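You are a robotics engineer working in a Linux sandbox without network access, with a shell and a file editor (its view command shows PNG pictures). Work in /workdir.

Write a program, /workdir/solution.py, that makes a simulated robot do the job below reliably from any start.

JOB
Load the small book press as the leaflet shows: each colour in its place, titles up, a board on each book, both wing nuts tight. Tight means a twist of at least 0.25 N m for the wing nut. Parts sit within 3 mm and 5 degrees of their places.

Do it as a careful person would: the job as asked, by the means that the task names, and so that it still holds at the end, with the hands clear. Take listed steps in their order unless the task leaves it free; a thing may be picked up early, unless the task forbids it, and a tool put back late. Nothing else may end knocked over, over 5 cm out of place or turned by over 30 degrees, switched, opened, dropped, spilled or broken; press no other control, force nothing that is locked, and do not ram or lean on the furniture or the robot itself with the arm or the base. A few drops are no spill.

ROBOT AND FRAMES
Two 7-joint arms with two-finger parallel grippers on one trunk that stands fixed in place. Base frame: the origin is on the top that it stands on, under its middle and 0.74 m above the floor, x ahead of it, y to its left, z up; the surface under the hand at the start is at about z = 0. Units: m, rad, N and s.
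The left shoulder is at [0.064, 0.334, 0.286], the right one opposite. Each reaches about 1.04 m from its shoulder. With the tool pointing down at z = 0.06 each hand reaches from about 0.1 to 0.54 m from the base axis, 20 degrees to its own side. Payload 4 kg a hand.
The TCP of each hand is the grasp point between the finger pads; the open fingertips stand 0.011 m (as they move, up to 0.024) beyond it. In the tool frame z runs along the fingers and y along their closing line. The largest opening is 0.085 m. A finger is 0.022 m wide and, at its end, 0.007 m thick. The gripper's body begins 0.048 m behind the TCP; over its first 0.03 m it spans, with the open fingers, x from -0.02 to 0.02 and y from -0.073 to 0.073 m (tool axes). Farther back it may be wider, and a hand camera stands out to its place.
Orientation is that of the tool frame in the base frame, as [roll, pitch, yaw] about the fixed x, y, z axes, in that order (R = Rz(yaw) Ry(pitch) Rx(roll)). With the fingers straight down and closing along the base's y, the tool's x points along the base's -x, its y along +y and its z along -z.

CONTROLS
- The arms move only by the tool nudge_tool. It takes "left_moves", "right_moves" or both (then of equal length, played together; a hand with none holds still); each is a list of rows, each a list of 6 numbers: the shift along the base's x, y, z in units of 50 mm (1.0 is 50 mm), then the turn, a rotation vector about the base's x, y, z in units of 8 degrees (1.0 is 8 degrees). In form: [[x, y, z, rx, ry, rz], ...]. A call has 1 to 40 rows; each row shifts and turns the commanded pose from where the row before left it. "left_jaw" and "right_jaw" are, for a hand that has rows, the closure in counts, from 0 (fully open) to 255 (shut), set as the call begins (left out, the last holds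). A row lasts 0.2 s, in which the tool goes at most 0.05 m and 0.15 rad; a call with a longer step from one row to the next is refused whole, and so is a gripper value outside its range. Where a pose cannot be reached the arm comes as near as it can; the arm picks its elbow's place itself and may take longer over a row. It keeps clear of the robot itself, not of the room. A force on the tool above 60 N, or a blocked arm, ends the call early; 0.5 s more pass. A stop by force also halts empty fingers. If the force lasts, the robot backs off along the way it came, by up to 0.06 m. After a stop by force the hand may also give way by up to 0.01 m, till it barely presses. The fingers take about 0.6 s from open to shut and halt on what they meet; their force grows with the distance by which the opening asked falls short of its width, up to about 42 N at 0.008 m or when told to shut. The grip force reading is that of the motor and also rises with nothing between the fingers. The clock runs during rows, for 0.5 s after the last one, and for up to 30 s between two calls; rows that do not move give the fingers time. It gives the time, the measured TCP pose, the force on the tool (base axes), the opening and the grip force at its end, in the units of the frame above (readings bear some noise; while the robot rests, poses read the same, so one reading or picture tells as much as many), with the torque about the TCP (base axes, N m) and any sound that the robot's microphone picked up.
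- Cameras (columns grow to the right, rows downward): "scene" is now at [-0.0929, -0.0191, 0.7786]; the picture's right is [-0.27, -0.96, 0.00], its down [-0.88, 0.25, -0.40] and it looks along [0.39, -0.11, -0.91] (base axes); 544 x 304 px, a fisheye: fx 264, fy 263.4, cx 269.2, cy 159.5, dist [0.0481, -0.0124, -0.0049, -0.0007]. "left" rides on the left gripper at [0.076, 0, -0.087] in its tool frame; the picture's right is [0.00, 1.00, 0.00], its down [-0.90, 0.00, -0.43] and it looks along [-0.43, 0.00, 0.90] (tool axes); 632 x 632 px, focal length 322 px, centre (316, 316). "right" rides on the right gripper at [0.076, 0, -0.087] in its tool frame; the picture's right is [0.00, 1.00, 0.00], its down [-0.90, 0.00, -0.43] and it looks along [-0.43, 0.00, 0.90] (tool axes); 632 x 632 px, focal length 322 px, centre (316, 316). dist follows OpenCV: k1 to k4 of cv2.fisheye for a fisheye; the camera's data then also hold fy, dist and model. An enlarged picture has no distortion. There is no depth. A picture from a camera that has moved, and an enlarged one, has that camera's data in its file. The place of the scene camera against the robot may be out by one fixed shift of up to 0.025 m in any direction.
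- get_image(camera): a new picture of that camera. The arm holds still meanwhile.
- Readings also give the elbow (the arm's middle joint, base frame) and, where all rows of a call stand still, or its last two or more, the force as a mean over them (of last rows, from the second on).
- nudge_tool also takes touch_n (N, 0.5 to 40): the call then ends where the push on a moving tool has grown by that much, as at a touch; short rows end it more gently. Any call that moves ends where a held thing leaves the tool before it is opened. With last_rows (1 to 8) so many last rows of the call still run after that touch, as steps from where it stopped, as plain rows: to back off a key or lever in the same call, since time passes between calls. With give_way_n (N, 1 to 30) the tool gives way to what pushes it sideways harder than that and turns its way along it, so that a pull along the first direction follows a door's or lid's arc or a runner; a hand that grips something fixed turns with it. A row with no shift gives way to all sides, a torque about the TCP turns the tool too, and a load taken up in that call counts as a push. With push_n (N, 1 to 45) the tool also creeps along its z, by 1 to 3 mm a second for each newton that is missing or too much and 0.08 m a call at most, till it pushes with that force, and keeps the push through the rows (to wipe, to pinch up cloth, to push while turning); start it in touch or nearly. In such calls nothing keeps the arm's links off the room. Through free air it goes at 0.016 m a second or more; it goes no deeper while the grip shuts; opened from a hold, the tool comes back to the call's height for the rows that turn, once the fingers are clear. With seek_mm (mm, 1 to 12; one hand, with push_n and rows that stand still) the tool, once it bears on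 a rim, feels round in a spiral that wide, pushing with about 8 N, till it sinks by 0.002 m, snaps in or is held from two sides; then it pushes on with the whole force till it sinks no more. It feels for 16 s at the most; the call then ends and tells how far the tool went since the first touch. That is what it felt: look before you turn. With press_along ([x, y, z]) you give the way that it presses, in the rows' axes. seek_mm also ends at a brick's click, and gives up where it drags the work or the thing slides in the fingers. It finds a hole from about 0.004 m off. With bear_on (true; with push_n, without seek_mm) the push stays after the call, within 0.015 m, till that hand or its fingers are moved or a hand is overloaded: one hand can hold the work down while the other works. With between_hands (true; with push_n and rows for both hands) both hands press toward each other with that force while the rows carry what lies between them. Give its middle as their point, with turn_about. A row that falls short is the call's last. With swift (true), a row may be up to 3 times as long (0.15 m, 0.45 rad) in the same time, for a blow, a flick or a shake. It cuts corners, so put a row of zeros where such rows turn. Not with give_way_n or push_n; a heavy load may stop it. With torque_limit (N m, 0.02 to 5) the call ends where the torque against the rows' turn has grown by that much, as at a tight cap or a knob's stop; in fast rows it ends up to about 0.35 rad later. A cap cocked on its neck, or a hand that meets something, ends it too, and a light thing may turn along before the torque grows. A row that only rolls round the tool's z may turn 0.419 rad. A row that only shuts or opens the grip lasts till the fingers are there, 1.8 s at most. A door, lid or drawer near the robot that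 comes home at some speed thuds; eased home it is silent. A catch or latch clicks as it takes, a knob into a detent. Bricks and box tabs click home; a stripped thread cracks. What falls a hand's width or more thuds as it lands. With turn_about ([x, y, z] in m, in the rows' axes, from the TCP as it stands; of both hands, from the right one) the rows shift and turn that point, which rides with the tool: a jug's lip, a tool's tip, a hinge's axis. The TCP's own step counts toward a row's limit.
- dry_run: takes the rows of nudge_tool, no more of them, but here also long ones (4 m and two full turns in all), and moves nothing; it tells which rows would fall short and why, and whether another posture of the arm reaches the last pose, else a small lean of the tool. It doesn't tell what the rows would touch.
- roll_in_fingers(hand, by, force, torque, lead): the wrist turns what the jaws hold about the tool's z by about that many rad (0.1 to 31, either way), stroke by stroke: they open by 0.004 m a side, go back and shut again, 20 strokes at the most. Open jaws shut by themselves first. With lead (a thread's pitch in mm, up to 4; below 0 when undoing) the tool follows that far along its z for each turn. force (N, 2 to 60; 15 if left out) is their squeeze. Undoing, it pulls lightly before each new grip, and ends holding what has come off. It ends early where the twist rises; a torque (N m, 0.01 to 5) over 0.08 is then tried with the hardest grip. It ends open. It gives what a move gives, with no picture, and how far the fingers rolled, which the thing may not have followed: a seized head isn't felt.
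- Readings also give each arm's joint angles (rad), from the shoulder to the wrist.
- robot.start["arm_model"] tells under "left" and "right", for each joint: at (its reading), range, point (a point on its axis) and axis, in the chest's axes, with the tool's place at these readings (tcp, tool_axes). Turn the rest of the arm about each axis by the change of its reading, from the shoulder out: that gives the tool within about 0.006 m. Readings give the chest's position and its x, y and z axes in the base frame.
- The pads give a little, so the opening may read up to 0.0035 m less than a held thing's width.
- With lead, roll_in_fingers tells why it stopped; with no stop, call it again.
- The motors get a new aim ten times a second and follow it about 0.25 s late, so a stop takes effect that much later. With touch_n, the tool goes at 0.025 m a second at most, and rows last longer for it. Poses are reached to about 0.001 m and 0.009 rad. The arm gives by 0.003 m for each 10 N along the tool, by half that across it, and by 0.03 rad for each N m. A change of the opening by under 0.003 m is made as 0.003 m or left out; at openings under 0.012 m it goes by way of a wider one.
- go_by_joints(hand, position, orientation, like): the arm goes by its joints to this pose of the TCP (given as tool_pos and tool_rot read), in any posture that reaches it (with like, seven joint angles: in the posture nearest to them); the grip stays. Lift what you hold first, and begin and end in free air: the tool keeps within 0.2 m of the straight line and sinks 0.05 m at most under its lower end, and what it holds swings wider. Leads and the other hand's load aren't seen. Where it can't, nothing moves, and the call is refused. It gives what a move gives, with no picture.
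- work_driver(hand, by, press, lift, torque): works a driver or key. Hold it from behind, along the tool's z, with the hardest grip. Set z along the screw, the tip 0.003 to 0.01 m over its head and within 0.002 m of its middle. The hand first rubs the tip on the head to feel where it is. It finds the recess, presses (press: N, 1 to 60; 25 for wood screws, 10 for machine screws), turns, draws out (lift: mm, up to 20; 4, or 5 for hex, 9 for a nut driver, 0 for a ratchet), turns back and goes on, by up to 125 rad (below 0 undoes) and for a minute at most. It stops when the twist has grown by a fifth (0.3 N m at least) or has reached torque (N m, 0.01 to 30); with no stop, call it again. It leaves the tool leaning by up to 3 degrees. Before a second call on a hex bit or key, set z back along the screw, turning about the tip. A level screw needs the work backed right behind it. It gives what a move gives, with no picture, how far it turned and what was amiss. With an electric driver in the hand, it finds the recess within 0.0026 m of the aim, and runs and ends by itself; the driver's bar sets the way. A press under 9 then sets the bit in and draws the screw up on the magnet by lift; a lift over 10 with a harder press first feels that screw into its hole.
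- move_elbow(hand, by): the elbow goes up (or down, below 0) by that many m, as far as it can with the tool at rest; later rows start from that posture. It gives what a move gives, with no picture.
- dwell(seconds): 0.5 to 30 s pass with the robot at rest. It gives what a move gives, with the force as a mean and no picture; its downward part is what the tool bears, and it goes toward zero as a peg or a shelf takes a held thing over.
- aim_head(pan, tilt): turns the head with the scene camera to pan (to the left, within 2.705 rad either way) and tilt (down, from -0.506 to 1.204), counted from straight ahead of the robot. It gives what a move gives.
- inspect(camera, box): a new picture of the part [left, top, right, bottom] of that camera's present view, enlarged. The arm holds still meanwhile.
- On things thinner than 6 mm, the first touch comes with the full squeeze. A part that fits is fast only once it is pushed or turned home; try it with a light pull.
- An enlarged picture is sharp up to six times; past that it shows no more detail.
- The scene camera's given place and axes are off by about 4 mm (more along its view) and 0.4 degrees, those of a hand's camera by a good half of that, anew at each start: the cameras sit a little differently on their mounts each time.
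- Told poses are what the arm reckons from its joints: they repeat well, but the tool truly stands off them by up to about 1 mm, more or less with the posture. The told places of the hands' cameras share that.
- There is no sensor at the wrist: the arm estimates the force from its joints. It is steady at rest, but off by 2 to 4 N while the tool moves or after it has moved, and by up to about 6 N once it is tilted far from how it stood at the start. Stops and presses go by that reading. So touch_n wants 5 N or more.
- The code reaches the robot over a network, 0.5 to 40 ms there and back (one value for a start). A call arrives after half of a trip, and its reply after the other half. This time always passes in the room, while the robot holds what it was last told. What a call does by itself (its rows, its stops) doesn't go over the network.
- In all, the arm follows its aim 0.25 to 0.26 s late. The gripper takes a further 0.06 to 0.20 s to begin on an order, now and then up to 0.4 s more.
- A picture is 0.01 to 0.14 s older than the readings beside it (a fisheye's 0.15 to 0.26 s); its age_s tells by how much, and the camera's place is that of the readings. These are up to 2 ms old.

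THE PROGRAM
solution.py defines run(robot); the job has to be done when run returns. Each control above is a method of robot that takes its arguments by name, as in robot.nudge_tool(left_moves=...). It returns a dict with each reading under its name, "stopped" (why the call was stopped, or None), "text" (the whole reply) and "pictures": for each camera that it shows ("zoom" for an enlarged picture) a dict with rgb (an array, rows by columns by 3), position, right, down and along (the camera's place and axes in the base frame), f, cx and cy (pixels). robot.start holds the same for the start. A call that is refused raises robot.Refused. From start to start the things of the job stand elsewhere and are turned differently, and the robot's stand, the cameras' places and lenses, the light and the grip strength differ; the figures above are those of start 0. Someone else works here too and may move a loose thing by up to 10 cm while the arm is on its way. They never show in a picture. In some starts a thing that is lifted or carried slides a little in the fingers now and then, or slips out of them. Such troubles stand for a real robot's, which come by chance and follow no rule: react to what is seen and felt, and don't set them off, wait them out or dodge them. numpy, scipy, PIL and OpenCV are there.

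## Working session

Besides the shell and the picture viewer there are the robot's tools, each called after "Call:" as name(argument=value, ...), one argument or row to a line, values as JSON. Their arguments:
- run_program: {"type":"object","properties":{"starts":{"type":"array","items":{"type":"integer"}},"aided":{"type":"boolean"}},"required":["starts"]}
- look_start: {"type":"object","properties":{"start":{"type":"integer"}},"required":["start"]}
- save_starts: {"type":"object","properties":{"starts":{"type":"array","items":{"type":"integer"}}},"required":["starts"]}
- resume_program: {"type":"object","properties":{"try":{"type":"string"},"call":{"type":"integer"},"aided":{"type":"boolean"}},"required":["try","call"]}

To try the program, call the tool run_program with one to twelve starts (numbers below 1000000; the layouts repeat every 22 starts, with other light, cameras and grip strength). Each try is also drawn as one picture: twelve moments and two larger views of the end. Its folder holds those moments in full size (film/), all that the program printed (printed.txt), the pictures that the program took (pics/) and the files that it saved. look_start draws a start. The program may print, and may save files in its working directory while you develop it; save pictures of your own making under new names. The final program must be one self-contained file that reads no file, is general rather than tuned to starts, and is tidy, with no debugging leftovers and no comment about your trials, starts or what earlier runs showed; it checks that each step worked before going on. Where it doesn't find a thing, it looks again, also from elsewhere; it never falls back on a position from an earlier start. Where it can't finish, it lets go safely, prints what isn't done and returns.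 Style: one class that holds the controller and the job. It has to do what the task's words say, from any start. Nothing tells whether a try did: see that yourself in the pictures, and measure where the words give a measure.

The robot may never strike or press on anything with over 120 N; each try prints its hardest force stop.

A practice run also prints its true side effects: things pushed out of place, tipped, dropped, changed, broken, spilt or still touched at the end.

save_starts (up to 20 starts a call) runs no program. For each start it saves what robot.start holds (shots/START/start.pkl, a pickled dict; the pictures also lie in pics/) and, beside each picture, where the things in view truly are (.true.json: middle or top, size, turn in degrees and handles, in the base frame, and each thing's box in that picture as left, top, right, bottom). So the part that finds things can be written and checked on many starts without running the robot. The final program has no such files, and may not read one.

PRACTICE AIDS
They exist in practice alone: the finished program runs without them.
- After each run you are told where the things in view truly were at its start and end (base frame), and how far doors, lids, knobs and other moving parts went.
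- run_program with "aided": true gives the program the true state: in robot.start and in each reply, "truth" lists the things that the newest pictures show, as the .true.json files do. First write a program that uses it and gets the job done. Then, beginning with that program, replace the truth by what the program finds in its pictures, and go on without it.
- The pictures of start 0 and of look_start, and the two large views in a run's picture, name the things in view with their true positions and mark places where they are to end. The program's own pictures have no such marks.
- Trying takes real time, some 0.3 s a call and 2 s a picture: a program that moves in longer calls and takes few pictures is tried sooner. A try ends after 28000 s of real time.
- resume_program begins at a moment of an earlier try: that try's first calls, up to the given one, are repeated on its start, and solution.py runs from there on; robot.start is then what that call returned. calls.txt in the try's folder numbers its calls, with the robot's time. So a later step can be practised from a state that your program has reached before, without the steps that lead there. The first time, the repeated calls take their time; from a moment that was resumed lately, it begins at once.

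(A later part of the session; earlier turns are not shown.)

```bash
cd /workdir && cat src/e_job.py
```

```text
# ---------------------------------------------------------------- the job

class Failed(Exception):
    """A step that did not work; the text says what was wrong."""


def camera_of(picture):
    pose = frame(*picture["position"])
    axes = np.array([picture["right"], picture["down"], picture["along"]])
    pose[:3, :3] = Rotation.from_matrix(axes.T).as_matrix()
    return pose


def level(pose, z):
    return frame(*pose[:2, 3], z, yaw_of(pose))


def tilt_of(pose):
    return np.arccos(np.clip(pose[2, 2], -1, 1))


def apart(a, b):
    return np.linalg.norm(a[:2, 3] - b[:2, 3])


def counts(width):
    return int(np.clip(round((OPEN - width) / OPEN * 255), 0, 255))


class PressLoader:
    def __init__(self, robot):
        self.robot, self.state = robot, robot.start
        self.lens = robot.start["pictures"]
        self.mount = {hand: inv(self.tool(hand)) @ camera_of(self.lens[hand]) for hand in HANDS}
        self.mend = {hand: np.eye(4) for hand in HANDS}
        self.cast = {hand: np.zeros(2, np.float32) for hand in HANDS}
        self.press = {}  # its pose as each arm reckons it
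        self.loose = []  # the parts that have been seen lying about
        self.todo = list(places())
        self.loaded = []
        self.nuts = []

    # ------------------------------------------------------------ readings and moves

    def tool(self, hand):
        pose = frame(*self.state[f"{hand}_tool_pos"])
        pose[:3, :3] = Rotation.from_euler("xyz", self.state[f"{hand}_tool_rot"]).as_matrix()
        return pose

    def width(self, hand):
        return self.state[f"{hand}_grip_width"]

    def roll(self, hand):
        """The wrist's roll, counted on past half a turn."""
        joint = -HANDS[hand] * self.state[f"{hand}_joint angles"][6]
        return joint + wrap(wrist_roll(hand, self.tool(hand)) - joint)

    def nudge(self, hand, rows, opening=None, **options):
        """Plays rows given in m and rad; tells whether they ran to their end."""
        if opening is not None:
            options[f"{hand}_jaw"] = counts(opening)
        rows = np.array(rows) / np.repeat([0.05, 8 * DEG], 3)
        for first in range(0, len(rows), 40):
            self.state = self.robot.nudge_tool(**{f"{hand}_moves": rows[first:first + 40].tolist()}, **options)
            if self.state["stopped"]:
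                return False
        return True

    def rows_to(self, hand, goals, stride):
        """Rows along straight lines through the goals; the wrist turns the way that its range allows."""
        rows, start = [], self.tool(hand)
        heading = self.roll(hand) + bearing(hand, start)
        for goal in goals:
            turn = wrist_roll(hand, goal) + bearing(hand, goal) - heading
            lean = rotvec(goal @ inv(frame(yaw=turn) @ start))
            shift = goal[:3, 3] - start[:3, 3]
            n = int(max(np.linalg.norm(shift) / stride, np.hypot(turn, np.linalg.norm(lean)) / 0.14)) + 1
            poses = [screw([0, 0, 0], lean * k / n) @ frame(yaw=turn * k / n) for k in range(n + 1)]
            rows += [np.r_[shift / n, rotvec(b @ inv(a))] for a, b in zip(poses, poses[1:])] + [np.zeros(6)]
            start, heading = goal, heading + turn
        return rows

    def move(self, hand, *goals, opening=None, stride=0.035):
        """Moves through free air."""
        self.nudge(hand, self.rows_to(hand, goals, stride), opening)
        error = inv(goals[-1]) @ self.tool(hand)
        if self.state["stopped"] or np.linalg.norm(error[:3, 3]) > 6 * MM or np.linalg.norm(rotvec(error)) > 0.06:
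            raise Failed(f"the {hand} hand did not get to its aim ({self.state['stopped'] or 'out of reach'})")

    def travel(self, hand, goal, opening=None):
        """Goes straight up, over everything, and straight down to the goal."""
        here = self.tool(hand)
        ends = [raised(pose, max(0, CARRY_HEIGHT - pose[2, 3])) for pose in (here, goal)]
        stops = [pose for pose, end in zip(ends, (here, goal)) if pose[2, 3] > end[2, 3] + 2 * MM]
        self.move(hand, *stops, goal, opening=opening)

    def settle(self, hand, goal, points, within):
        """Corrects the pose until points of the tool's frame are within a distance of their aims."""
        for _ in range(5):
            if np.linalg.norm((carry(self.tool(hand), points) - carry(goal, points))[:, :2], axis=1).max() < within:
                return
            self.move(hand, goal)

    def lower(self, hand, goal, stride=1 * MM, force=7):
        """Goes down to the goal or to a touch; tells how far above the goal it ended."""
        self.nudge(hand, self.rows_to(hand, [goal], stride), touch_n=force)
        return self.tool(hand)[2, 3] - goal[2, 3]

    def jaws(self, hand, opening):
        self.nudge(hand, np.zeros((3, 6)), opening)

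    def park(self, hand):
        """Takes a hand to its own side, from where it sees its tray."""
        y = self.press[hand][1, 3] + 0.33 * HANDS[hand]
        goal = frame(0.33, y, 0.27) @ DOWN
        if np.linalg.norm(self.tool(hand) - goal) > 0.05:
            self.travel(hand, goal, OPEN)

    def make_room_for(self, hand):
        self.park(next(other for other in HANDS if other != hand))

    # ------------------------------------------------------------ seeing

    def look(self, hand, points=None):
        """A picture from a hand's camera, enlarged to show the points if there are any."""
        if points is None:
            picture = self.robot.get_image(camera=hand)["pictures"][hand]
        else:
            lens = self.lens[hand]
            seen = carry(inv(self.tool(hand) @ self.mount[hand] @ self.mend[hand]), points)
            uv = np.clip([lens["cx"], lens["cy"]] + lens["f"] * seen[:, :2] / seen[:, 2:], 0, len(lens["rgb"]))
            half = int(np.clip(np.ptp(uv, axis=0).max() / 2 + 12, 53, len(lens["rgb"]) / 2))
            u, v = np.clip((uv.min(0) + uv.max(0)) / 2, half, len(lens["rgb"]) - half).astype(int).tolist()
            picture = self.robot.inspect(camera=hand, box=[u - half, v - half, u + half, v + half])["pictures"]["zoom"]
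        view = SimpleNamespace(image=picture["rgb"].astype(np.float32), camera=camera_of(picture) @ self.mend[hand],
                               f=picture["f"], centre=np.array([picture["cx"], picture["cy"]]) - 0.5,
                               clear=np.ones(picture["rgb"].shape[:2], bool), blurred={}, cast=self.cast[hand])
        hide_fingers(view, self.tool(hand), self.width(hand))
        return view

    def load_boxes(self):
        return [(box.min(0), box.max(0)) for name, place in self.loaded
                for box in [box_of(place, SIZE[kind_of(name)])]]

    def fit_press(self, view, pose, reach=4 * MM):
        return fit([view], pose, press_model(self.load_boxes()), [0.008, 0.008, 0.0007, 0.002, 0.002, 0.06], reach)

    def find_press(self):
        """Looks over the table from several places until the press shows."""
        for hand, y in (("left", 0.05), ("right", -0.15), ("left", 0.3), ("right", -0.4)):
            other = next(other for other in HANDS if other != hand)
            self.travel(other, frame(0.33, y + 0.45 * HANDS[other], 0.31) @ DOWN, OPEN)
            self.travel(hand, frame(0.33, y, 0.31) @ DOWN, OPEN)
            view = self.look(hand)
            for score, pose in search(view, "press", 0.0, [0.35, y], [0.2, 0.3], self.loaded, 3):
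                found = self.fit_press(view, pose, 6 * MM)
                if score > 0.35 and found.support > 0.55:
                    self.press = {each: level(found.pose, 0.0) for each in HANDS}
                    return
        raise Failed("the press is nowhere to be seen")

    def calibrate(self, hand):
        """Finds how the camera sits on the hand, and its colour cast, from the press's paper patches."""
        self.make_room_for(hand)
        press = self.press[hand]
        patches = np.vstack([corners(*PATCH * 0.6, BASE[2], x=side * STACK_X) for side in (-1, 1)])
        over = frame(*press[:2, 3], CARRY_HEIGHT) @ DOWN
        views = []
        for roll in (-2.1, -0.7, 0.7, 2.1):
            self.travel(hand, frame(*over[:3, 3], bearing(hand, over) + roll) @ DOWN)
            views.append(self.look(hand, carry(press, patches)))
        found = fit(views, press, patches_model, [0.01, 0.01, 0.001, 0.002, 0.002, 0.1], 6 * MM,
                    mount_freedom=[0.002] * 3 + [0.003] * 3)
        if found.support < 0.6:
            raise Failed("the press is not where it was seen")
        self.mend[hand] = self.mend[hand] @ found.mend
        self.press[hand] = level(found.pose, found.pose[2, 3])
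        paper = grid(np.array([-55, -42, -30, 30, 42, 55]) * MM, np.array([-25, -10, 5]) * MM, BASE[2])
        tints = np.vstack([tint(view, colours_at(view, found.pose, paper)[0]) for view in views])
        self.cast[hand] = (self.cast[hand] + np.median(tints, 0) - PAPER_TINT).astype(np.float32)

    def parts_in(self, view, name, middle, half, most=8):
        """The parts of one name that a picture shows about a point, the surest first."""
        parts = []
        for score, pose in search(view, name, 3 * MM, middle, half, most=most):
            part = measure(view, name, pose, [0.005, 0.005, 0.002, 0.01, 0.01, 0.15], 3 * MM)
            part.merit = score * part.quality * (0.5 if part.titled is False else 1)
            at = carry(inv(self.press["left"]), part.pose[:3, 3])
            if part.merit > 0.12 and np.any(np.abs(at[:2]) > BASE[:2] / 2):
                parts.append(part)
        return sorted(parts, key=lambda part: -part.merit)

    def survey(self, hand):
        """Notes the loose parts that a hand sees from where it is."""
        view = self.look(hand)
        names = {name for name, _ in self.todo}
        seen = [part for name in names for part in self.parts_in(view, name, [0.35, view.camera[1, 3]], [0.2, 0.25])]
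        self.loose, known = [], self.loose
        for part in sorted(seen + known, key=lambda part: -part.merit):
            size = SIZE[kind_of(part.name)]
            own = cloud(part.pose, size * [0.7, 0.7, 0.1], 6 * MM)
            if not any(np.all(np.abs(carry(inv(other.pose), own)[:, :2]) < SIZE[kind_of(other.name)][:2] / 2, 1).any()
                       for other in self.loose):
                self.loose.append(part)

    def in_hand(self, hand, view, name, held):
        """Measures where a held part is in the tool's frame."""
        kind, tool = kind_of(name), self.tool(hand)
        freedom = ([0.003, 0.005, 0.002, 0.05, 0.01, 0.03] if kind in ("book", "board")
                   else [0.004, 0.003, 0.0015, 0.01, 0.03, {"nut": 0.1, "beam": 0.03, "collar": 1e-6}[kind]])
        found = fit([view], tool @ held, MODELS[kind], freedom, 3 * MM)
        if found.support < 0.45:
            raise Failed(f"the {name} does not show in the fingers")
        return inv(tool) @ found.pose

    # ------------------------------------------------------------ taking a part

    def obstacles(self, hand, but=None):
        """Points that fill the press, its load and the loose parts."""
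        press = self.press[hand]
        solids = [(press, BASE), (press @ frame(0, FENCE_Y, BASE[2]), FENCE)]
        solids += [(press @ frame(side * POST_X), np.array([7 * MM, 7 * MM, POST_TOP])) for side in (-1, 1)]
        solids += [(press @ place, SIZE[kind_of(name)]) for name, place in self.loaded]
        solids += [(part.pose, SIZE[kind_of(part.name)]) for part in self.loose if part is not but and part.merit > 0.3]
        return np.vstack([cloud(pose, size) for pose, size in solids])

    def plan(self, hand, part, place):
        """Chooses how to grip a part and which way round to put it in its place."""
        kind = kind_of(part.name)
        width = grip_width(kind)
        options = []
        for (grip, awkward), turn in product(grips(kind), range(0, 360, SYMMETRY[kind])):
            turned = place @ frame(yaw=turn * DEG)
            take, put = part.pose @ grip, self.press[hand] @ turned @ grip
            poses = (take, put, raised(put, CARRY_HEIGHT - put[2, 3]))
            options.append((awkward + sum(strain(hand, pose) for pose in poses), grip, turned, take, put))
        points = self.obstacles(hand, part)
        best = SimpleNamespace(cost=10)
        for cost, grip, turned, take, put in sorted(options, key=lambda option: option[0]):
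            if cost >= best.cost:
                break
            for pose, floor in ((take, part.pose), (put, self.press[hand] @ turned)):
                near = points[(points[:, 2] > floor[2, 3] + 3 * MM)]
                gap = min(clearance(pose, opening, near) for opening in (width, width + 10 * MM))
                cost += 4 * max(0, 1 - gap / (6 * MM)) ** 2 + 20 * (gap < 1.5 * MM)
            if cost < best.cost:
                best = SimpleNamespace(cost=cost, grip=grip, place=turned)
        if best.cost >= 10:
            raise Failed(f"no way to grip the {part.name}")
        return best

    def take(self, name, place):
        """Picks a part up; gives the hand, where the part is in it, and its place."""
        kind = kind_of(name)
        width, size = grip_width(kind), SIZE[kind]
        part = max((part for part in self.loose if part.name == name), key=lambda part: part.merit)
        hand = "left" if part.pose[1, 3] > self.press["left"][1, 3] else "right"
        self.make_room_for(hand)
        plan = self.plan(hand, part, place)
        self.travel(hand, raised(part.pose @ plan.grip, LOOK_HEIGHT), width + 10 * MM)
        view = self.look(hand, box_of(part.pose, size + [0.02, 0.02, 0]))
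        found = measure(view, name, part.pose, [0.005, 0.005, 0.001, 0.005, 0.005, 0.1])
        if found.quality < 0.4:
            raise Failed(f"the {name} is not where it was seen")
        part.pose = found.pose
        goal = level(part.pose, part.pose[2, 3]) @ plan.grip
        self.move(hand, raised(goal, size[2] + 8 * MM))
        if self.lower(hand, goal, 3 * MM) > 2 * MM:
            raise Failed(f"the fingers met something on the way to the {name}")
        self.jaws(hand, width - 10 * MM)
        self.loose = [other for other in self.loose if other is not part]
        if not width - 4.5 * MM < self.width(hand) < width + 2 * MM:
            raise Failed(f"the {name} is not in the fingers")
        held = inv(self.tool(hand)) @ level(part.pose, part.pose[2, 3])
        return hand, held, plan.place

    # ------------------------------------------------------------ putting it in its place

    def stack(self, hand, name, held, place):
        """Lays a book or a board on its stack."""
        kind = kind_of(name)
        size = SIZE[kind]
        goal = self.press[hand] @ place @ inv(held)
        self.travel(hand, raised(goal, CARRY_HEIGHT - goal[2, 3]))
        view = self.look(hand)
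        held = self.in_hand(hand, view, name, held)
        hide(view, box_of(self.tool(hand) @ held, size))
        press = self.fit_press(view, self.press[hand])
        if press.support < 0.4:
            raise Failed("the press is not where it was")
        goal = press.pose @ place @ inv(held)
        self.move(hand, raised(goal, 0.04), raised(goal, 6 * MM), stride=0.02)
        held = self.in_hand(hand, self.look(hand, box_of(self.tool(hand) @ held, size)), name, held)
        goal = press.pose @ place @ inv(held)
        self.settle(hand, raised(goal, 4 * MM), box_of(held, size), 0.8 * MM)
        short = self.lower(hand, raised(goal, -3 * MM))
        self.jaws(hand, grip_width(kind) + 8 * MM)
        self.move(hand, raised(self.tool(hand), LOOK_HEIGHT), stride=0.02)
        self.loaded.append((name, place))
        view = self.look(hand, box_of(press.pose, BASE))
        press = self.fit_press(view, press.pose)
        part = measure(view, name, press.pose @ place, [0.005, 0.005, 0.001, 0.005, 0.005, 0.1])
        error = inv(press.pose @ place) @ part.pose
        print(name, 'short %.1f' % (short * 1000), 'err', np.round(error[:3, 3] * 1000, 1), round(yaw_of(error) / DEG, 1), 'sup %.2f %.2f' % (press.support, part.support))

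    def fit_post(self, view, press, side):
        """The press's pose, shifted so that one post's tip is just where the picture shows it."""
        def model(eye):
            return join(post_strokes(eye, side * POST_X, POST_TOP - 14 * MM))
        found = fit([view], press, model, [0.003, 0.003, 0.0004, 1e-6, 1e-6, 1e-6], 2.5 * MM)
        if found.support < 0.4:
            raise Failed("the post does not show")
        return found.pose

    def thread(self, hand, name, held, place):
        """Lowers the beam, a collar or a nut over the posts."""
        kind = kind_of(name)
        size = SIZE[kind]
        top = raised(place, POST_TOP - place[2, 3])
        goal = self.press[hand] @ top @ inv(held)
        aside = frame(0, 0.035, -0.012) if kind == "beam" else frame(-0.04, 0, -0.012)
        self.travel(hand, goal @ aside)
        press = self.press[hand]
        if kind == "beam":
            view = self.look(hand)
            held = self.in_hand(hand, view, name, held)
            hide(view, box_of(self.tool(hand) @ held, size))
            press = self.fit_press(view, press).pose
            side = np.sign(carry(inv(press), view.camera[:3, 3])[0])
        else:
            side = np.sign(place[0, 3])
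        tip = box_of(press @ frame(side * POST_X, 0, POST_TOP - 0.015), np.full(3, 0.015))
        view = self.look(hand, np.vstack([tip, box_of(self.tool(hand) @ held, size)]) if kind != "beam" else box_of(press @ frame(side * POST_X, 0, POST_TOP - 0.015), np.array([0.06, 0.06, 0.015])))
        if kind != "beam":
            held = self.in_hand(hand, view, name, held)
        hide(view, box_of(self.tool(hand) @ held, size))
        press = self.fit_post(view, press, side)
        goal = press @ top @ inv(held)
        holes = carry(held, [[side * POST_X * (kind == "beam"), 0, 0] for side in (-1, 1)])
        self.move(hand, raised(goal, 8 * MM))
        self.settle(hand, raised(goal, 3 * MM), holes, 0.4 * MM)
        short = self.lower(hand, raised(goal, -6 * MM))
        print(name, 'tip short %.1f' % (short * 1000), self.state[hand + '_contact_force'])
        if kind == "nut":
            short = self.lower(hand, raised(goal, -11 * MM), force=6)
            print('catch', short)
            self.nuts.append(SimpleNamespace(hand=hand, grip=self.tool(hand), held=held, turned=0.0))
            self.run_down(self.nuts[-1], 11 * np.pi)
            self.leave(self.nuts[-1])
            self.loaded.append((name, place))
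            return
        if short > 2 * MM:
            raise Failed("stuck on the post")
        goal = press @ place @ inv(held)
        self.lower(hand, raised(goal, 5 * MM), 3 * MM, 10)
        short = self.lower(hand, raised(goal, -3 * MM))
        print(name, 'seat short %.1f' % (short * 1000), self.state[hand + '_contact_force'])
        self.jaws(hand, grip_width(kind) + 10 * MM)
        self.move(hand, raised(self.tool(hand), LOOK_HEIGHT), stride=0.02)
        self.loaded.append((name, place))

    def nut_grip(self, nut):
        pose = frame(*nut.grip[:3, 3], yaw_of(nut.grip) - nut.turned) @ DOWN
        pose = raised(pose, -nut.turned / (2 * np.pi) * THREAD_PITCH)
        return min((pose, pose @ frame(yaw=np.pi)), key=lambda p: abs(wrist_roll(nut.hand, p) - 1.1))

    def twist(self, nut, angle, step, limit):
        hand = nut.hand
        n = int(np.ceil(angle / step))
        before = self.roll(hand)
        row = np.array([0, 0, -THREAD_PITCH / (2 * np.pi), 0, 0, -1]) * angle / n
        free = self.nudge(hand, [row] * n + [np.zeros(6)], torque_limit=limit)
        nut.turned += before - self.roll(hand)
        return free

    def regrip(self, nut):
        self.jaws(nut.hand, 58 * MM)
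        self.move(nut.hand, self.nut_grip(nut))
        self.jaws(nut.hand, 0)

    def run_down(self, nut, angle):
        while nut.turned < angle - 0.1:
            if self.roll(nut.hand) < -0.5:
                self.regrip(nut)
            free = self.twist(nut, min(np.pi, angle - nut.turned, self.roll(nut.hand) + 2.3), 0.3, 0.6)
            print('turned %.1f' % (nut.turned / np.pi), free, self.state[nut.hand + '_contact_force'], self.state[nut.hand + '_wrist_torque'], round(self.tool(nut.hand)[2, 3] * 1000, 1))

    def leave(self, nut):
        self.jaws(nut.hand, 58 * MM)
        self.move(nut.hand, raised(self.tool(nut.hand), 0.05))
        self.look(nut.hand, box_of(frame(*nut.grip[:2, 3], 0.11), np.array([0.05, 0.05, 0.03])))

    def torque(self, hand, n=4):
        readings = []
        for _ in range(n):
            self.nudge(hand, np.zeros((1, 6)))
            readings.append(self.state[f"{hand}_wrist_torque"][2])
        return readings

    def tighten(self):
        for k in range(10):
            nut = self.nuts[(k + 1) % 2]
            self.travel(nut.hand, raised(self.nut_grip(nut), 0.03), 58 * MM)
            self.move(nut.hand, self.nut_grip(nut), stride=0.01)
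            print('free', self.torque(nut.hand))
            self.jaws(nut.hand, 0)
            for j in range(4):
                free = self.twist(nut, np.pi / 8, 0.08, 1.2)
                t = self.torque(nut.hand)
                print('nut', (k + 1) % 2, 'turned %.2f' % (nut.turned / np.pi), free, t, self.state[nut.hand + '_contact_force'], self.width(nut.hand))
                if np.mean(t) > 0.8 or not free:
                    break
            self.leave(nut)

    def run(self):
        self.find_press()
        for hand in HANDS:
            self.calibrate(hand)
        for hand in HANDS:
            self.park(hand)
            self.survey(hand)
        print(' '.join('%s:%.2f' % (p.name, p.merit) for p in self.loose))
        fails = 0
        while self.todo:
            name, place = self.todo[0]
            try:
                hand, held, place = self.take(name, place)
                if kind_of(name) in ("book", "board"):
                    self.stack(hand, name, held, place)
                else:
                    self.thread(hand, name, held, place)
            except Failed as failure:
                print(failure)
                fails += 1
                if fails > 5:
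                    return
                self.loose = []
                for hand in HANDS:
                    self.jaws(hand, self.width(hand) + 0.01)
                    self.park(hand)
                    self.survey(hand)
                continue
            self.todo.pop(0)
        self.tighten()
        for hand in HANDS:
            self.park(hand)


def run(robot):
    PressLoader(robot).run()
```

```bash
cd /workdir && cat dev/hook.py dev/rep.py dev/off.py dev/xbase.py build.sh; ls runs
```

```text
# ================= development hooks (not part of the final program)
import pickle as _pickle, traceback as _tb, time as _time
_LOG = []; _N = [0]; _FITS = []
class _Spy:
    def __init__(s, robot):
        s._r = robot; s.start = robot.start; s.Refused = robot.Refused
    def __getattr__(s, name):
        f = getattr(s._r, name)
        def call(**a):
            _N[0] += 1
            try:
                r = f(**a)
            except Exception as e:
                _LOG.append((_N[0], name, a, repr(e))); raise
            keep = {k: v for k, v in r.items() if k != 'pictures'}
            keep['pictures'] = {k: {**v, 'rgb': None} for k, v in (r.get('pictures') or {}).items()}
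            _LOG.append((_N[0], name, a, keep))
            if r.get('stopped') and 'as much as was asked' not in str(r['stopped']): print('  #%d stopped: %s' % (_N[0], r['stopped']))
            return r
        return call
_fit0 = fit
def fit(views, pose, model, freedom, reach=4 * MM, mount_freedom=None):
    r = _fit0(views, pose, model, freedom, reach, mount_freedom)
    if len(views) == 1:
        v = views[0]; e = find_edges(v, r.pose, model, 0.7 * MM)
        if e is not None:
            _FITS.append(dict(n=_N[0], start=pose, pose=r.pose, support=r.support, doubt=r.doubt, camera=v.camera, f=v.f, centre=v.centre, cast=v.cast,
                              clear=np.packbits(v.clear), uv=pixels(v, carry(inv(v.camera) @ r.pose, e.points)).astype(np.float32),
                              miss=misses(v, r.pose, e)[0].astype(np.float32), weight=e.weight.astype(np.float32), model=model.__qualname__))
    return r
_SNAP = {}
def _snap(method):
    f = getattr(PressLoader, method)
    def g(self, *a, **k):
        _SNAP[_N[0]] = _pickle.dumps({x: y for x, y in vars(self).items() if x not in ('robot', 'state', 'lens')} | {'lens': {h: {**v, 'rgb': [0] * 632} for h, v in self.lens.items()}})
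        _SNAP['at', _N[0]] = method
        return f(self, *a, **k)
    setattr(PressLoader, method, g)
for _m in ('take', 'tighten'): _snap(_m)
_print0 = print
def print(*a, **k):
    _print0('[%d]' % _N[0], *a, **k)
_run0 = run
def run(robot):
    t = _time.process_time()
    try:
        _run0(_Spy(robot))
    except Exception:
        _print0(_tb.format_exc()[-1500:])
    _print0('calls', _N[0], 'cpu %.0f' % (_time.process_time() - t))
    _pickle.dump(dict(log=_LOG, snap=_SNAP, fits=_FITS, start={k: v for k, v in robot.start.items() if k != 'pictures'},
                      lens={k: {**v, 'rgb': None} for k, v in (robot.start.get('pictures') or {}).items()}), open('log.pkl', 'wb'))
"""rep.py RUN [call numbers]: overlays of the fits made on those pictures; without numbers lists the calls"""
import sys,pickle,glob,numpy as np,cv2
from PIL import Image,ImageDraw
run=glob.glob('/workdir/runs/'+sys.argv[1]+'*')[0]
D=pickle.load(open(run+'/log.pkl','rb'))
args=sys.argv[2:]
if args and args[0]=='l':
    a,b=int(args[1]),int(args[2])
    for n,name,k,r in D['log']:
        if not a<=n<=b: continue
        if name=='nudge_tool' and isinstance(r,dict):
            h='left' if 'left_moves' in k else 'right'; m=np.array(k[h+'_moves']); t=m.sum(0)
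            print(n,h[0],len(m),'d',np.round(t[:3]*50,1),np.round(t[3:]*8,1),{x:y for x,y in k.items() if 'moves' not in x},'->',np.round(np.array(r[h+'_tool_pos'])*1000,1),np.round(np.degrees(r[h+'_tool_rot']),1),'w%.1f'%(r[h+'_grip_width']*1000),'F',r[h+'_contact_force'],'T',r[h+'_wrist_torque'],r['stopped'] or '')
        else: print(n,name,k if len(str(k))<200 else '',r if isinstance(r,str) else '')
    sys.exit()
size=632; cols=2
if args[0].startswith('c'): cols=int(args[0][1:]); size=min(632,1500//cols); args=args[1:]
ims=[]
PN=[e[0] for e in D['log'] if e[1] in('inspect','get_image')]; PF=sorted((f for f in glob.glob(run+'/pics/*.png') if '/000_' not in f),key=lambda f:int(f.split('/')[-1].split('_')[0]))
if len(PN)!=len(PF): print('picture count differs',len(PN),len(PF)); PF=PF[-len(PN):]
for n in map(int,args):
    if n not in PN: print('no picture',n); continue
    f=[PF[PN.index(n)]]
    im=np.array(Image.open(f[0]).convert('RGB')); txt=str(n)
    F=[x for x in D['fits'] if x['n']==n]
    if F:
        c=np.unpackbits(F[-1]['clear'])[:im.shape[0]*im.shape[1]].reshape(im.shape[:2])
        cs,_=cv2.findContours(1-c,cv2.RETR_LIST,cv2.CHAIN_APPROX_NONE); cv2.drawContours(im,cs,-1,(255,120,0),1)
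    for x in F:
        for p,m,w in zip(x['uv'],x['miss'],x['weight']):
            cv2.circle(im,tuple(np.rint(p).astype(int).tolist()),1,(0,255,0) if w>0 and abs(m)<0.0004 else (255,0,255),-1)
        txt+=' %s %.2f'%(x['model'][:6],x['support'])
    i=Image.fromarray(im).resize((size,size*im.shape[0]//im.shape[1]),Image.LANCZOS); ImageDraw.Draw(i).text((3,3),txt[:90],fill=(255,255,0)); ims.append(i)
W=Image.new('RGB',(size*min(cols,len(ims)),size*((len(ims)+cols-1)//cols)))
for k,i in enumerate(ims): W.paste(i,((k%cols)*size,(k//cols)*size))
W.save('/workdir/dev/m.png')
import sys,pickle,json,os
from PIL import Image, ImageDraw
src=''.join(open('/workdir/src/'+f).read() for f in sorted(os.listdir('/workdir/src')) if f[0] in 'abcd' and f.endswith('.py'))
exec(compile(src,'src','exec'))
np.set_printoptions(precision=2,suppress=True,linewidth=170)
def mkview(p,mend=np.eye(4)):
    T=frame(*p['position']); T[:3,:3]=Rotation.from_matrix(np.array([p['right'],p['down'],p['along']]).T).as_matrix()
    return SimpleNamespace(image=p['rgb'].astype(np.float32),camera=T@mend,f=p['f'],centre=np.array([p['cx'],p['cy']])-0.5,cast=np.zeros(2,np.float32),clear=np.ones(p['rgb'].shape[:2],bool),blurred={})
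def loadpic(path):
    d=json.load(open(path.replace('.png','.json'))); d['rgb']=np.array(Image.open(path).convert('RGB')); return d
def draw(view,pose,model,reach=0.7*MM,k=1):
    im=np.clip(view.image,0,255).astype(np.uint8).copy()
    im[~view.clear]=im[~view.clear]//2+np.array([60,0,0],np.uint8)
    if k!=1: im=cv2.resize(im,None,fx=k,fy=k,interpolation=cv2.INTER_CUBIC)
    e=find_edges(view,pose,model,reach)
    if e is None: return im
    m=misses(view,pose,e)[0]; uv=pixels(view,carry(inv(view.camera)@pose,e.points))
    for p,mm,w in zip(uv,m,e.weight):
        cv2.circle(im,tuple(np.rint((p+0.5)*k-0.5).astype(int)),1,(0,255,0) if w>0 and abs(mm)<0.3*MM else (255,0,255),-1)
    return im
def sheet(ims,cols,size,out='/workdir/dev/m.png',labels=None):
    W=Image.new('RGB',(size*cols,size*((len(ims)+cols-1)//cols)))
    for k,i in enumerate(ims):
        i=Image.fromarray(i); i=i.resize((size,int(size*i.height/i.width)),Image.LANCZOS)
        if labels: ImageDraw.Draw(i).text((3,3),str(labels[k]),fill=(255,255,0))
        W.paste(i,((k%cols)*size,(k//cols)*size))
    W.save(out)
def show(T): return 'xyz %s rot %s'%(T[:3,3]*1000,Rotation.from_matrix(T[:3,:3]).as_euler('xyz',degrees=True))
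def bystroke(view,pose,model,reach=1*MM):
    e=find_edges(view,pose,model,reach); m=misses(view,pose,e)[0]
    return {int(s):round(float(np.median(m[e.stroke==s]))*1000,2) for s in np.unique(e.stroke)}
import glob
def loadrun(run):
    run=glob.glob('/workdir/runs/'+run+'*')[0]
    D=pickle.load(open(run+'/log.pkl','rb'))
    PN=[e[0] for e in D['log'] if e[1] in('inspect','get_image')]
    PF=sorted((f for f in glob.glob(run+'/pics/*.png') if '/000_' not in f),key=lambda f:int(f.split('/')[-1].split('_')[0]))[-len(PN):]
    D['files']=dict(zip(PN,PF)); return D
def viewof(D,x):
    im=np.array(Image.open(D['files'][x['n']]).convert('RGB')).astype(np.float32)
    return SimpleNamespace(image=im,camera=x['camera'],f=x['f'],centre=x['centre'],cast=x['cast'],blurred={},clear=np.unpackbits(x['clear'])[:im.shape[0]*im.shape[1]].reshape(im.shape[:2])>0)
def fitsat(D,n): return [x for x in D['fits'] if x['n']==n]
def stateat(D,n): return [e[3] for e in D['log'] if e[0]<=n and isinstance(e[3],dict) and 'left_tool_pos' in e[3]][-1]
def toolat(D,n,h):
    s=stateat(D,n); T=frame(*s[h+'_tool_pos']); T[:3,:3]=Rotation.from_euler('xyz',s[h+'_tool_rot']).as_matrix(); return T
class X(PressLoader):
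    def __init__(s,robot):
        s.robot,s.state=robot,robot.start
    def rep(s,tag,h='left'):
        st=s.state; T=s.tool(h)
        tr=st.get('truth'); 
        print(tag,np.round(T[:3,3]*1000,1),'yaw %.0f roll %.2f j7 %.2f'%(yaw_of(T)/DEG,s.roll(h),st[h+'_joint angles'][6]),'w %.1f'%(s.width(h)*1000),'F',st[h+'_contact_force'],'T',st[h+'_wrist_torque'],'t %.0f'%st['clock'],(st['stopped'] or '')[:110],[k+':'+str(st[k]) for k in st if 'sound' in k or 'hear' in k])
    def truth(s):
        r=s.robot.get_image(camera='left'); th=r['truth']; th=th['things'] if isinstance(th,dict) else th
        print('   ',[(t['name'][:9],t['centre'],t['yaw'],t['tilt']) for t in th if 'nut' in t['name'] or 'book press' in t['name']])
#!/bin/bash
cd /workdir
cat src/*.py > solution.py
if [ "$1" != final ]; then cat dev/hook.py >> solution.py; fi
python3 -m py_compile solution.py && echo built
003_start3
004_start0
005_start22
006_start22
007_start3
007_start7
008_start0
009_start0
010_start0
011_start0
012_start0
013_start0
014_start1
015_start2
015_start5
015_start8
```

```bash
cd /workdir && python3 dev/rep.py 015_start8 l 268 345 | cut -c1-260
```

```text
268 l 3 d [0. 0. 0.] [0. 0. 0.] {'left_jaw': 81} -> [367.2 -32.  149.6] [-179.8    0.2  -92.1] w57.8 F [-0.6, -1.6, 1.7] T [0.11, -0.24, 0.21] 
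269 l 24 d [-0.1 -0.5  1.4] [-1.000e-01 -6.000e-01  1.804e+02] {} -> [367.8 -32.5 151.3] [-1.799e+02 -1.000e-01  8.890e+01] w57.8 F [-0.8, -2.0, 1.5] T [0.21, -0.22, 0.2] 
270 l 3 d [0. 0. 0.] [0. 0. 0.] {'left_jaw': 255} -> [367.4 -32.7 151.5] [-179.9    0.    88.8] w20.5 F [-0.3, -1.6, 1.6] T [0.12, -0.08, 0.15] 
271 l 12 d [ 0.   0.  -0.6] [   0.    0. -180.] {'torque_limit': 0.6} -> [367.3 -31.8 150.8] [-179.8    0.   -91.4] w20.5 F [-2.3, 2.4, 1.7] T [0.29, -0.2, 0.12] 
272 l 3 d [0. 0. 0.] [0. 0. 0.] {'left_jaw': 81} -> [367.2 -31.8 150.8] [-179.8    0.   -91.6] w57.8 F [0.8, -1.6, 0.0] T [0.11, -0.09, 0.09] 
273 l 24 d [-0.1 -0.7 -0.4] [ -0.3  -0.2 179.7] {} -> [367.3 -32.3 150.4] [ 1.799e+02 -1.000e-01  8.850e+01] w57.8 F [0.0, -0.1, 0.6] T [-0.09, -0.15, 0.26] 
274 l 3 d [0. 0. 0.] [0. 0. 0.] {'left_jaw': 255} -> [367.3 -32.2 150.3] [ 1.80e+02 -1.00e-01  8.85e+01] w20.5 F [-0.3, -0.3, 1.0] T [-0.07, -0.19, 0.23] 
275 l 12 d [ 0.   0.  -0.6] [   0.    0. -180.] {'torque_limit': 0.6} -> [367.5 -32.1 149.9] [-179.9   -0.2  -91.3] w20.5 F [-0.7, -1.2, 1.4] T [0.17, -0.11, 0.32] 
276 l 3 d [0. 0. 0.] [0. 0. 0.] {'left_jaw': 81} -> [367.3 -32.1 148.8] [-179.9   -0.2  -91.3] w57.8 F [-0.4, -0.1, 0.1] T [0.04, -0.15, 0.26] 
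277 l 24 d [-0.2 -0.4  0.9] [ -0.4   0.3 179.5] {} -> [367.  -32.8 149. ] [1.797e+02 1.000e-01 8.830e+01] w57.8 F [0.0, -1.1, 1.9] T [0.11, -0.17, 0.24] 
278 l 3 d [0. 0. 0.] [0. 0. 0.] {'left_jaw': 255} -> [367.2 -33.2 149. ] [179.8   0.2  88.3] w20.5 F [-2.4, -4.0, 0.1] T [0.09, -0.28, 0.21] 
279 l 12 d [ 0.   0.  -0.6] [   0.    0. -180.] {'torque_limit': 0.6} -> [367.4 -31.3 148.4] [179.9   0.4 -91.8] w20.5 F [-5.0, 1.4, 4.2] T [0.19, -0.22, 0.26] 
280 l 3 d [0. 0. 0.] [0. 0. 0.] {'left_jaw': 81} -> [367.5 -31.2 148.5] [179.9   0.3 -92. ] w57.8 F [-1.2, -2.4, 2.2] T [0.22, -0.29, 0.19] 
281 l 24 d [-0.4 -1.3  0.6] [  0.4  -0.4 180.1] {} -> [366.9 -34.9 148.2] [ 1.799e+02 -1.000e-01  8.840e+01] w57.8 F [-0.5, -2.4, 1.3] T [0.33, -0.27, 0.31] 
282 l 3 d [0. 0. 0.] [0. 0. 0.] {'left_jaw': 255} -> [367.1 -34.8 148.2] [ 1.799e+02 -1.000e-01  8.840e+01] w20.5 F [0.0, -2.3, 1.5] T [0.25, -0.27, 0.29] 
283 l 12 d [ 0.   0.  -0.6] [   0.    0. -180.] {'torque_limit': 0.6} -> [367.5 -30.4 147.3] [179.7   0.4 -91.5] w20.5 F [-2.4, 7.0, 3.5] T [0.4, -0.14, 0.14] 
284 l 3 d [0. 0. 0.] [0. 0. 0.] {'left_jaw': 81} -> [367.5 -30.4 147.2] [179.7   0.4 -91.6] w57.8 F [-0.3, -2.2, 1.7] T [0.2, -0.23, 0.13] 
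285 l 24 d [-0.4 -2.1  1.3] [  0.9  -0.3 179.3] {} -> [367.1 -37.5 149. ] [-179.8   -0.5   88.1] w57.8 F [-0.4, -1.2, 1.5] T [0.14, -0.18, 0.2] 
286 l 3 d [0. 0. 0.] [0. 0. 0.] {'left_jaw': 255} -> [367.2 -37.4 148.8] [-179.8   -0.5   88.1] w20.5 F [0.4, -1.1, 1.6] T [0.07, -0.23, 0.19] 
287 l 12 d [ 0.   0.  -0.6] [   0.    0. -180.] {'torque_limit': 0.6} -> [367.9 -31.9 147.5] [-179.6    0.3  -91.8] w20.5 F [-2.4, 10.4, 1.5] T [0.16, -0.04, 0.19] 
288 l 3 d [0. 0. 0.] [0. 0. 0.] {'left_jaw': 81} -> [367.9 -31.8 147.5] [-179.6    0.3  -92. ] w57.8 F [0.1, -0.4, 1.1] T [-0.05, -0.1, 0.14] 
289 l 24 d [-0.8 -0.7  0.4] [ -0.3  -0.8 179.5] {} -> [367.6 -37.4 148.2] [179.9  -0.8  87.7] w57.8 F [-0.4, -1.7, 0.1] T [0.24, -0.32, 0.26] 
290 l 3 d [0. 0. 0.] [0. 0. 0.] {'left_jaw': 255} -> [367.7 -37.5 148.2] [179.8  -0.8  87.7] w20.5 F [1.1, -1.7, 0.3] T [0.16, -0.25, 0.32] 
291 l 12 d [ 0.   0.  -0.6] [   0.    0. -180.] {'torque_limit': 0.6} -> [368.3 -32.  146.7] [-1.799e+02 -1.000e-01 -9.240e+01] w20.5 F [-2.2, 10.3, 2.9] T [0.1, -0.32, 0.27] 
292 l 3 d [0. 0. 0.] [0. 0. 0.] {'left_jaw': 81} -> [368.3 -32.  146.7] [-1.799e+02 -1.000e-01 -9.250e+01] w57.8 F [-1.5, 0.0, 1.3] T [-0.08, -0.33, 0.24] 
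293 l 24 d [-1.2 -0.5  0.5] [-3.00e-01  1.00e-01  1.79e+02] {} -> [364.7 -37.6 147.6] [179.6  -0.8  86.6] w57.8 F [-0.1, -1.3, 0.7] T [0.17, -0.23, 0.18] 
294 l 3 d [0. 0. 0.] [0. 0. 0.] {'left_jaw': 255} -> [367.4 -37.4 147.3] [179.3  -0.8  86.7] w20.5 F [2.9, -1.7, 0.3] T [0.0, -0.45, 0.16] 
295 l 12 d [ 0.   0.  -0.6] [   0.     0.  -178.1] {'torque_limit': 0.6} -> [368.  -31.4 145.9] [-1.799e+02  1.000e-01 -9.160e+01] w20.5 F [2.4, 8.7, 3.2] T [0.58, -0.33, 0.29] 
296 l 3 d [0. 0. 0.] [0. 0. 0.] {'left_jaw': 81} -> [368.1 -31.4 145.9] [-1.799e+02  1.000e-01 -9.180e+01] w57.8 F [-1.1, -2.4, 1.3] T [0.35, -0.28, 0.25] 
297 l 3 d [ 0.  0. 50.] [-0.  0.  0.] {} -> [365.  -36.8 195.7] [179.9  -0.8 -91.5] w57.8 F [-1.4, -0.3, -1.0] T [-0.05, -0.36, 0.17] 
298 l 3 d [0. 0. 0.] [0. 0. 0.] {'left_jaw': 52} -> [365.  -36.7 195.7] [179.9  -0.8 -91.5] w67.6 F [-1.5, -0.2, -1.3] T [-0.09, -0.38, 0.18] 
299 l 13 d [-35.  232.2  74.3] [ 0.7  0.7 91.5] {'left_jaw': 0} -> [329.5 194.2 270.3] [179.8   0.3   0.2] w85.1 F [0.4, -2.4, 0.2] T [0.28, -0.12, 0.14] 
300 get_image {'camera': 'left'} 
301 r 3 d [0. 0. 0.] [0. 0. 0.] {'right_jaw': 0} -> [ 329.9 -464.4  270. ] [-1.8e+02  1.0e-01  2.0e-01] w85.1 F [1.1, 0.7, -1.2] T [-0.24, 0.11, 0.02] 
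302 get_image {'camera': 'right'} 
303 l 17 d [ 122.    60.3 -170. ] [ -0.2  -0.3 -94.4] {'left_jaw': 163} -> [452.6 254.4  99.7] [179.9  -0.3 -94.3] w30.8 F [0.8, -1.5, 0.7] T [0.26, -0.06, 0.22] 
304 inspect {'camera': 'left', 'box': [247, 226, 393, 372]} 
305 l 3 d [ -1.5   0.4 -36.6] [ 0.3 -0.1  3.6] {} -> [451.3 254.6  64. ] [-180.    0.  -91.] w30.8 F [-0.4, -1.3, 0.5] T [0.16, -0.22, 0.24] 
306 l 13 d [ -0.2   0.2 -33.5] [-0.  -0.   0.4] {'touch_n': 7} -> [451.3 254.7  30.1] [180.    0.  -90.4] w30.4 F [-0.3, -1.0, 1.5] T [0.1, -0.2, 0.2] 
307 l 3 d [0. 0. 0.] [0. 0. 0.] {'left_jaw': 223} -> [451.3 254.7  30. ] [180.    0.  -90.5] w20.9 F [-0.4, -1.2, 1.8] T [0.12, -0.23, 0.17] 
308 l 17 d [ -81.7 -247.4  140.9] [-0.  -0.  -1.3] {} -> [369.8   7.7 170.4] [ 1.80e+02 -1.00e-01 -9.17e+01] w20.9 F [-0.5, -0.3, 1.6] T [-0.03, -0.16, 0.23] 
309 inspect {'camera': 'left', 'box': [200, 213, 440, 453]} 
310 l 3 d [ -1.9 -40.2  -4.2] [ 0.3 -0.  -1.2] {} -> [367.8 -32.8 166.5] [-179.9    0.3  -92.8] w20.9 F [-1.0, -0.3, -1.2] T [-0.03, -0.27, 0.28] 
311 l 16 d [  0.1   0.3 -14.3] [-0.1  0.1 -0.1] {'touch_n': 7} -> [367.8 -32.4 163.5] [-179.9    0.3  -92.8] w20.9 F [0.4, -1.2, 2.1] T [0.14, -0.08, 0.17] stopped in row 6 (left hand): the force on the tool changed by as much as was asked; the commanded pose 
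312 l 18 d [  0.1  -0.1 -16.3] [-0.1  0.1 -0.1] {'touch_n': 6} -> [367.8 -32.4 163.5] [-179.9    0.3  -92.8] w20.9 F [0.3, -1.1, 2.4] T [0.13, -0.08, 0.21] stopped in row 5 (left hand): the force on the tool changed by as much as was asked; the commanded pose 
313 l 3 d [0. 0. 0.] [0. 0. 0.] {'left_jaw': 81} -> [367.8 -32.4 163.5] [-179.9    0.3  -92.8] w58.1 F [0.3, -1.2, 2.0] T [0.12, -0.08, 0.19] 
314 l 24 d [0. 0. 0.] [ 1.0e-01 -5.0e-01  1.8e+02] {} -> [367.9 -32.9 163.5] [179.9   0.   87. ] w58.1 F [0.3, -2.1, 0.3] T [0.31, -0.08, 0.18] 
315 l 3 d [0. 0. 0.] [0. 0. 0.] {'left_jaw': 255} -> [368.  -32.9 163.4] [1.799e+02 1.000e-01 8.700e+01] w20.9 F [0.6, -2.2, 0.9] T [0.28, -0.07, 0.17] 
316 l 12 d [ 0.   0.  -0.6] [   0.    0. -180.] {'torque_limit': 0.6} -> [367.8 -31.7 163.5] [179.9   0.3 -93.3] w20.9 F [-1.6, 1.2, 3.8] T [0.34, -0.01, 0.26] 
317 l 3 d [0. 0. 0.] [0. 0. 0.] {'left_jaw': 81} -> [367.8 -31.6 163.5] [179.9   0.2 -93.4] w58.1 F [0.0, -1.9, 1.0] T [0.26, -0.1, 0.2] 
318 l 24 d [ 0.  -0.8 -0.6] [  0.4  -0.3 180.3] {} -> [368.  -32.6 162.9] [179.9  -0.2  87.4] w58.1 F [-0.1, -1.4, 1.4] T [0.19, -0.16, 0.3] 
319 l 3 d [0. 0. 0.] [0. 0. 0.] {'left_jaw': 255} -> [368.  -32.5 162.6] [179.9  -0.2  87.4] w20.9 F [-0.3, -0.7, 1.5] T [0.19, -0.2, 0.29] 
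320 l 12 d [ 0.   0.  -0.6] [   0.    0. -180.] {'torque_limit': 0.6} -> [367.9 -31.8 161.9] [-180.    -0.3  -92.9] w20.9 F [0.2, 2.4, 3.5] T [0.15, -0.11, 0.26] 
321 l 3 d [0. 0. 0.] [0. 0. 0.] {'left_jaw': 81} -> [367.5 -32.6 161.4] [-179.9   -0.3  -92.4] w58.1 F [0.3, -0.4, 1.5] T [0.06, 0.01, 0.22] 
322 l 24 d [0.3 0.2 0.8] [ -0.4   0.4 178.7] {} -> [367.4 -33.  161.8] [1.798e+02 1.000e-01 8.620e+01] w58.1 F [0.5, -1.7, 0.4] T [0.19, -0.12, 0.15] 
323 l 3 d [0. 0. 0.] [0. 0. 0.] {'left_jaw': 255} -> [368.  -32.6 161.8] [1.797e+02 1.000e-01 8.620e+01] w20.9 F [2.7, -1.0, 0.3] T [0.23, -0.04, 0.11] 
324 l 12 d [ 0.   0.  -0.6] [   0.    0. -180.] {'torque_limit': 0.6} -> [367.7 -31.7 161.1] [-179.9    0.3  -94. ] w20.9 F [-2.1, 0.9, 4.8] T [0.54, -0.31, 0.25] 
325 l 3 d [0. 0. 0.] [0. 0. 0.] {'left_jaw': 81} -> [367.7 -31.7 161.1] [-179.9    0.2  -94.1] w58.1 F [-0.8, -2.4, 2.1] T [0.44, -0.32, 0.2] 
326 l 24 d [ 0.1 -0.7  0.5] [  0.   -0.4 180.2] {} -> [368.1 -32.9 160.2] [ 1.798e+02 -1.000e-01  8.660e+01] w58.1 F [0.8, -1.4, 1.4] T [0.21, -0.05, 0.19] 
327 l 3 d [0. 0. 0.] [0. 0. 0.] {'left_jaw': 255} -> [368.1 -32.8 160.2] [ 1.798e+02 -1.000e-01  8.660e+01] w20.9 F [1.1, -0.6, 1.5] T [0.16, -0.07, 0.18] 
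328 l 12 d [ 0.   0.  -0.6] [   0.    0. -180.] {'torque_limit': 0.6} -> [367.8 -31.6 159.5] [179.8  -0.2 -93.5] w20.9 F [-0.8, 2.0, 2.9] T [0.03, -0.34, 0.28] 
329 l 3 d [0. 0. 0.] [0. 0. 0.] {'left_jaw': 81} -> [367.3 -32.5 158.5] [179.8  -0.2 -93.5] w58.1 F [0.8, -0.6, 2.0] T [0.13, -0.08, 0.18] 
330 l 24 d [0.5 0.1 2.5] [  0.2   0.5 179.2] {} -> [367.9 -32.  162. ] [ 1.798e+02 -1.000e-01  8.580e+01] w58.1 F [-0.2, -1.9, 0.7] T [0.27, -0.23, 0.25] 
331 l 3 d [0. 0. 0.] [0. 0. 0.] {'left_jaw': 255} -> [368.1 -32.3 161. ] [ 1.798e+02 -1.000e-01  8.590e+01] w20.9 F [0.9, -0.6, 0.2] T [0.1, -0.25, 0.18] 
332 l 12 d [ 0.   0.  -0.6] [   0.    0. -180.] {'torque_limit': 0.6} -> [367.8 -31.9 161. ] [-179.6    0.3  -93.7] w21.7 F [-0.1, 1.4, 4.0] T [0.14, -0.24, 0.46] 
333 l 3 d [0. 0. 0.] [0. 0. 0.] {'left_jaw': 81} -> [367.3 -32.7 160.2] [-179.8   -0.2  -94.2] w58.5 F [-0.7, -1.1, 0.7] T [0.19, -0.26, 0.27] 
334 l 24 d [0.5 0.3 0.2] [ -0.5   0.2 180.4] {} -> [367.7 -32.3 160.4] [179.7   0.2  86.1] w58.5 F [0.8, 0.4, 0.0] T [-0.11, 0.07, 0.29] 
335 l 3 d [0. 0. 0.] [0. 0. 0.] {'left_jaw': 255} -> [368.2 -32.4 160.1] [179.7   0.2  86.4] w21.3 F [1.1, 0.6, 0.0] T [-0.01, -0.09, 0.43] 
336 l 12 d [ 0.   0.  -0.6] [   0.    0. -180.] {'torque_limit': 0.6} -> [368.4 -32.2 160.2] [1.797e+02 1.000e-01 3.440e+01] w23.6 F [0.2, -2.0, 0.8] T [0.22, -0.1, 0.79] stopped in row 5 (left hand): the torque grew by the amount asked; the commanded pose is 
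337 l 12 d [ 0.   0.  -0.6] [   0.    0. -180.] {'torque_limit': 0.6} -> [369.3 -30.1 163.7] [179.9  -0.2  29.1] w20.9 F [0.6, 3.5, 8.1] T [0.33, 0.0, 0.15] stopped in row 2 (left hand): the torque grew by the amount asked; the commanded pose is now the measur
338 l 12 d [ 0.   0.  -0.6] [   0.    0. -180.] {'torque_limit': 0.6} -> [368.9 -33.  163.6] [ 180.     0.  -151.7] w20.9 F [-0.5, -1.6, 8.6] T [0.1, -0.36, 0.23] 
339 l 3 d [0. 0. 0.] [0. 0. 0.] {'left_jaw': 81} -> [368.6 -33.2 163.6] [-179.9    0.  -151.9] w58.1 F [-1.1, -1.5, 0.7] T [0.23, -0.3, 0.17] 
340 l 24 d [-0.8  0.8 -4.1] [-1.000e-01  1.000e-01  1.799e+02] {} -> [367.8 -31.5 154.5] [1.797e+02 1.000e-01 2.860e+01] w58.1 F [0.4, -2.4, 2.3] T [0.12, -0.16, 0.2] 
341 l 3 d [0. 0. 0.] [0. 0. 0.] {'left_jaw': 255} -> [369.1 -31.8 154.8] [1.794e+02 1.000e-01 3.010e+01] w26.2 F [1.2, -4.7, 1.6] T [0.25, -0.2, 0.9] 
342 l 12 d [ 0.   0.  -0.6] [   0.    0. -180.] {'torque_limit': 0.6} -> [370.5 -23.1 154.9] [-179.8   -0.6   28.1] w20.9 F [1.0, 11.9, 5.8] T [0.39, -0.26, 0.37] stopped in row 2 (left hand): the torque grew by the amount asked; the commanded pose is now the 
343 l 12 d [ 0.   0.  -0.6] [   0.    0. -180.] {'torque_limit': 0.6} -> [367.9 -32.2 156.2] [ 179.5   -0.2 -153.3] w0.0 F [-1.2, -3.0, 3.7] T [-0.09, -0.18, 0.27] 
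344 l 3 d [0. 0. 0.] [0. 0. 0.] {'left_jaw': 81} -> [368.  -32.1 156. ] [ 1.796e+02 -1.000e-01 -1.535e+02] w57.8 F [-0.4, -2.3, 1.4] T [0.34, -0.26, 0.09] 
345 l 24 d [-0.2 -0.3  2.9] [  0.6  -0.3 178.3] {} -> [369.5 -30.8 156.2] [1.796e+02 1.000e-01 2.530e+01] w57.8 F [-0.9, -0.4, 0.8] T [-0.06, -0.26, 0.11] 
```

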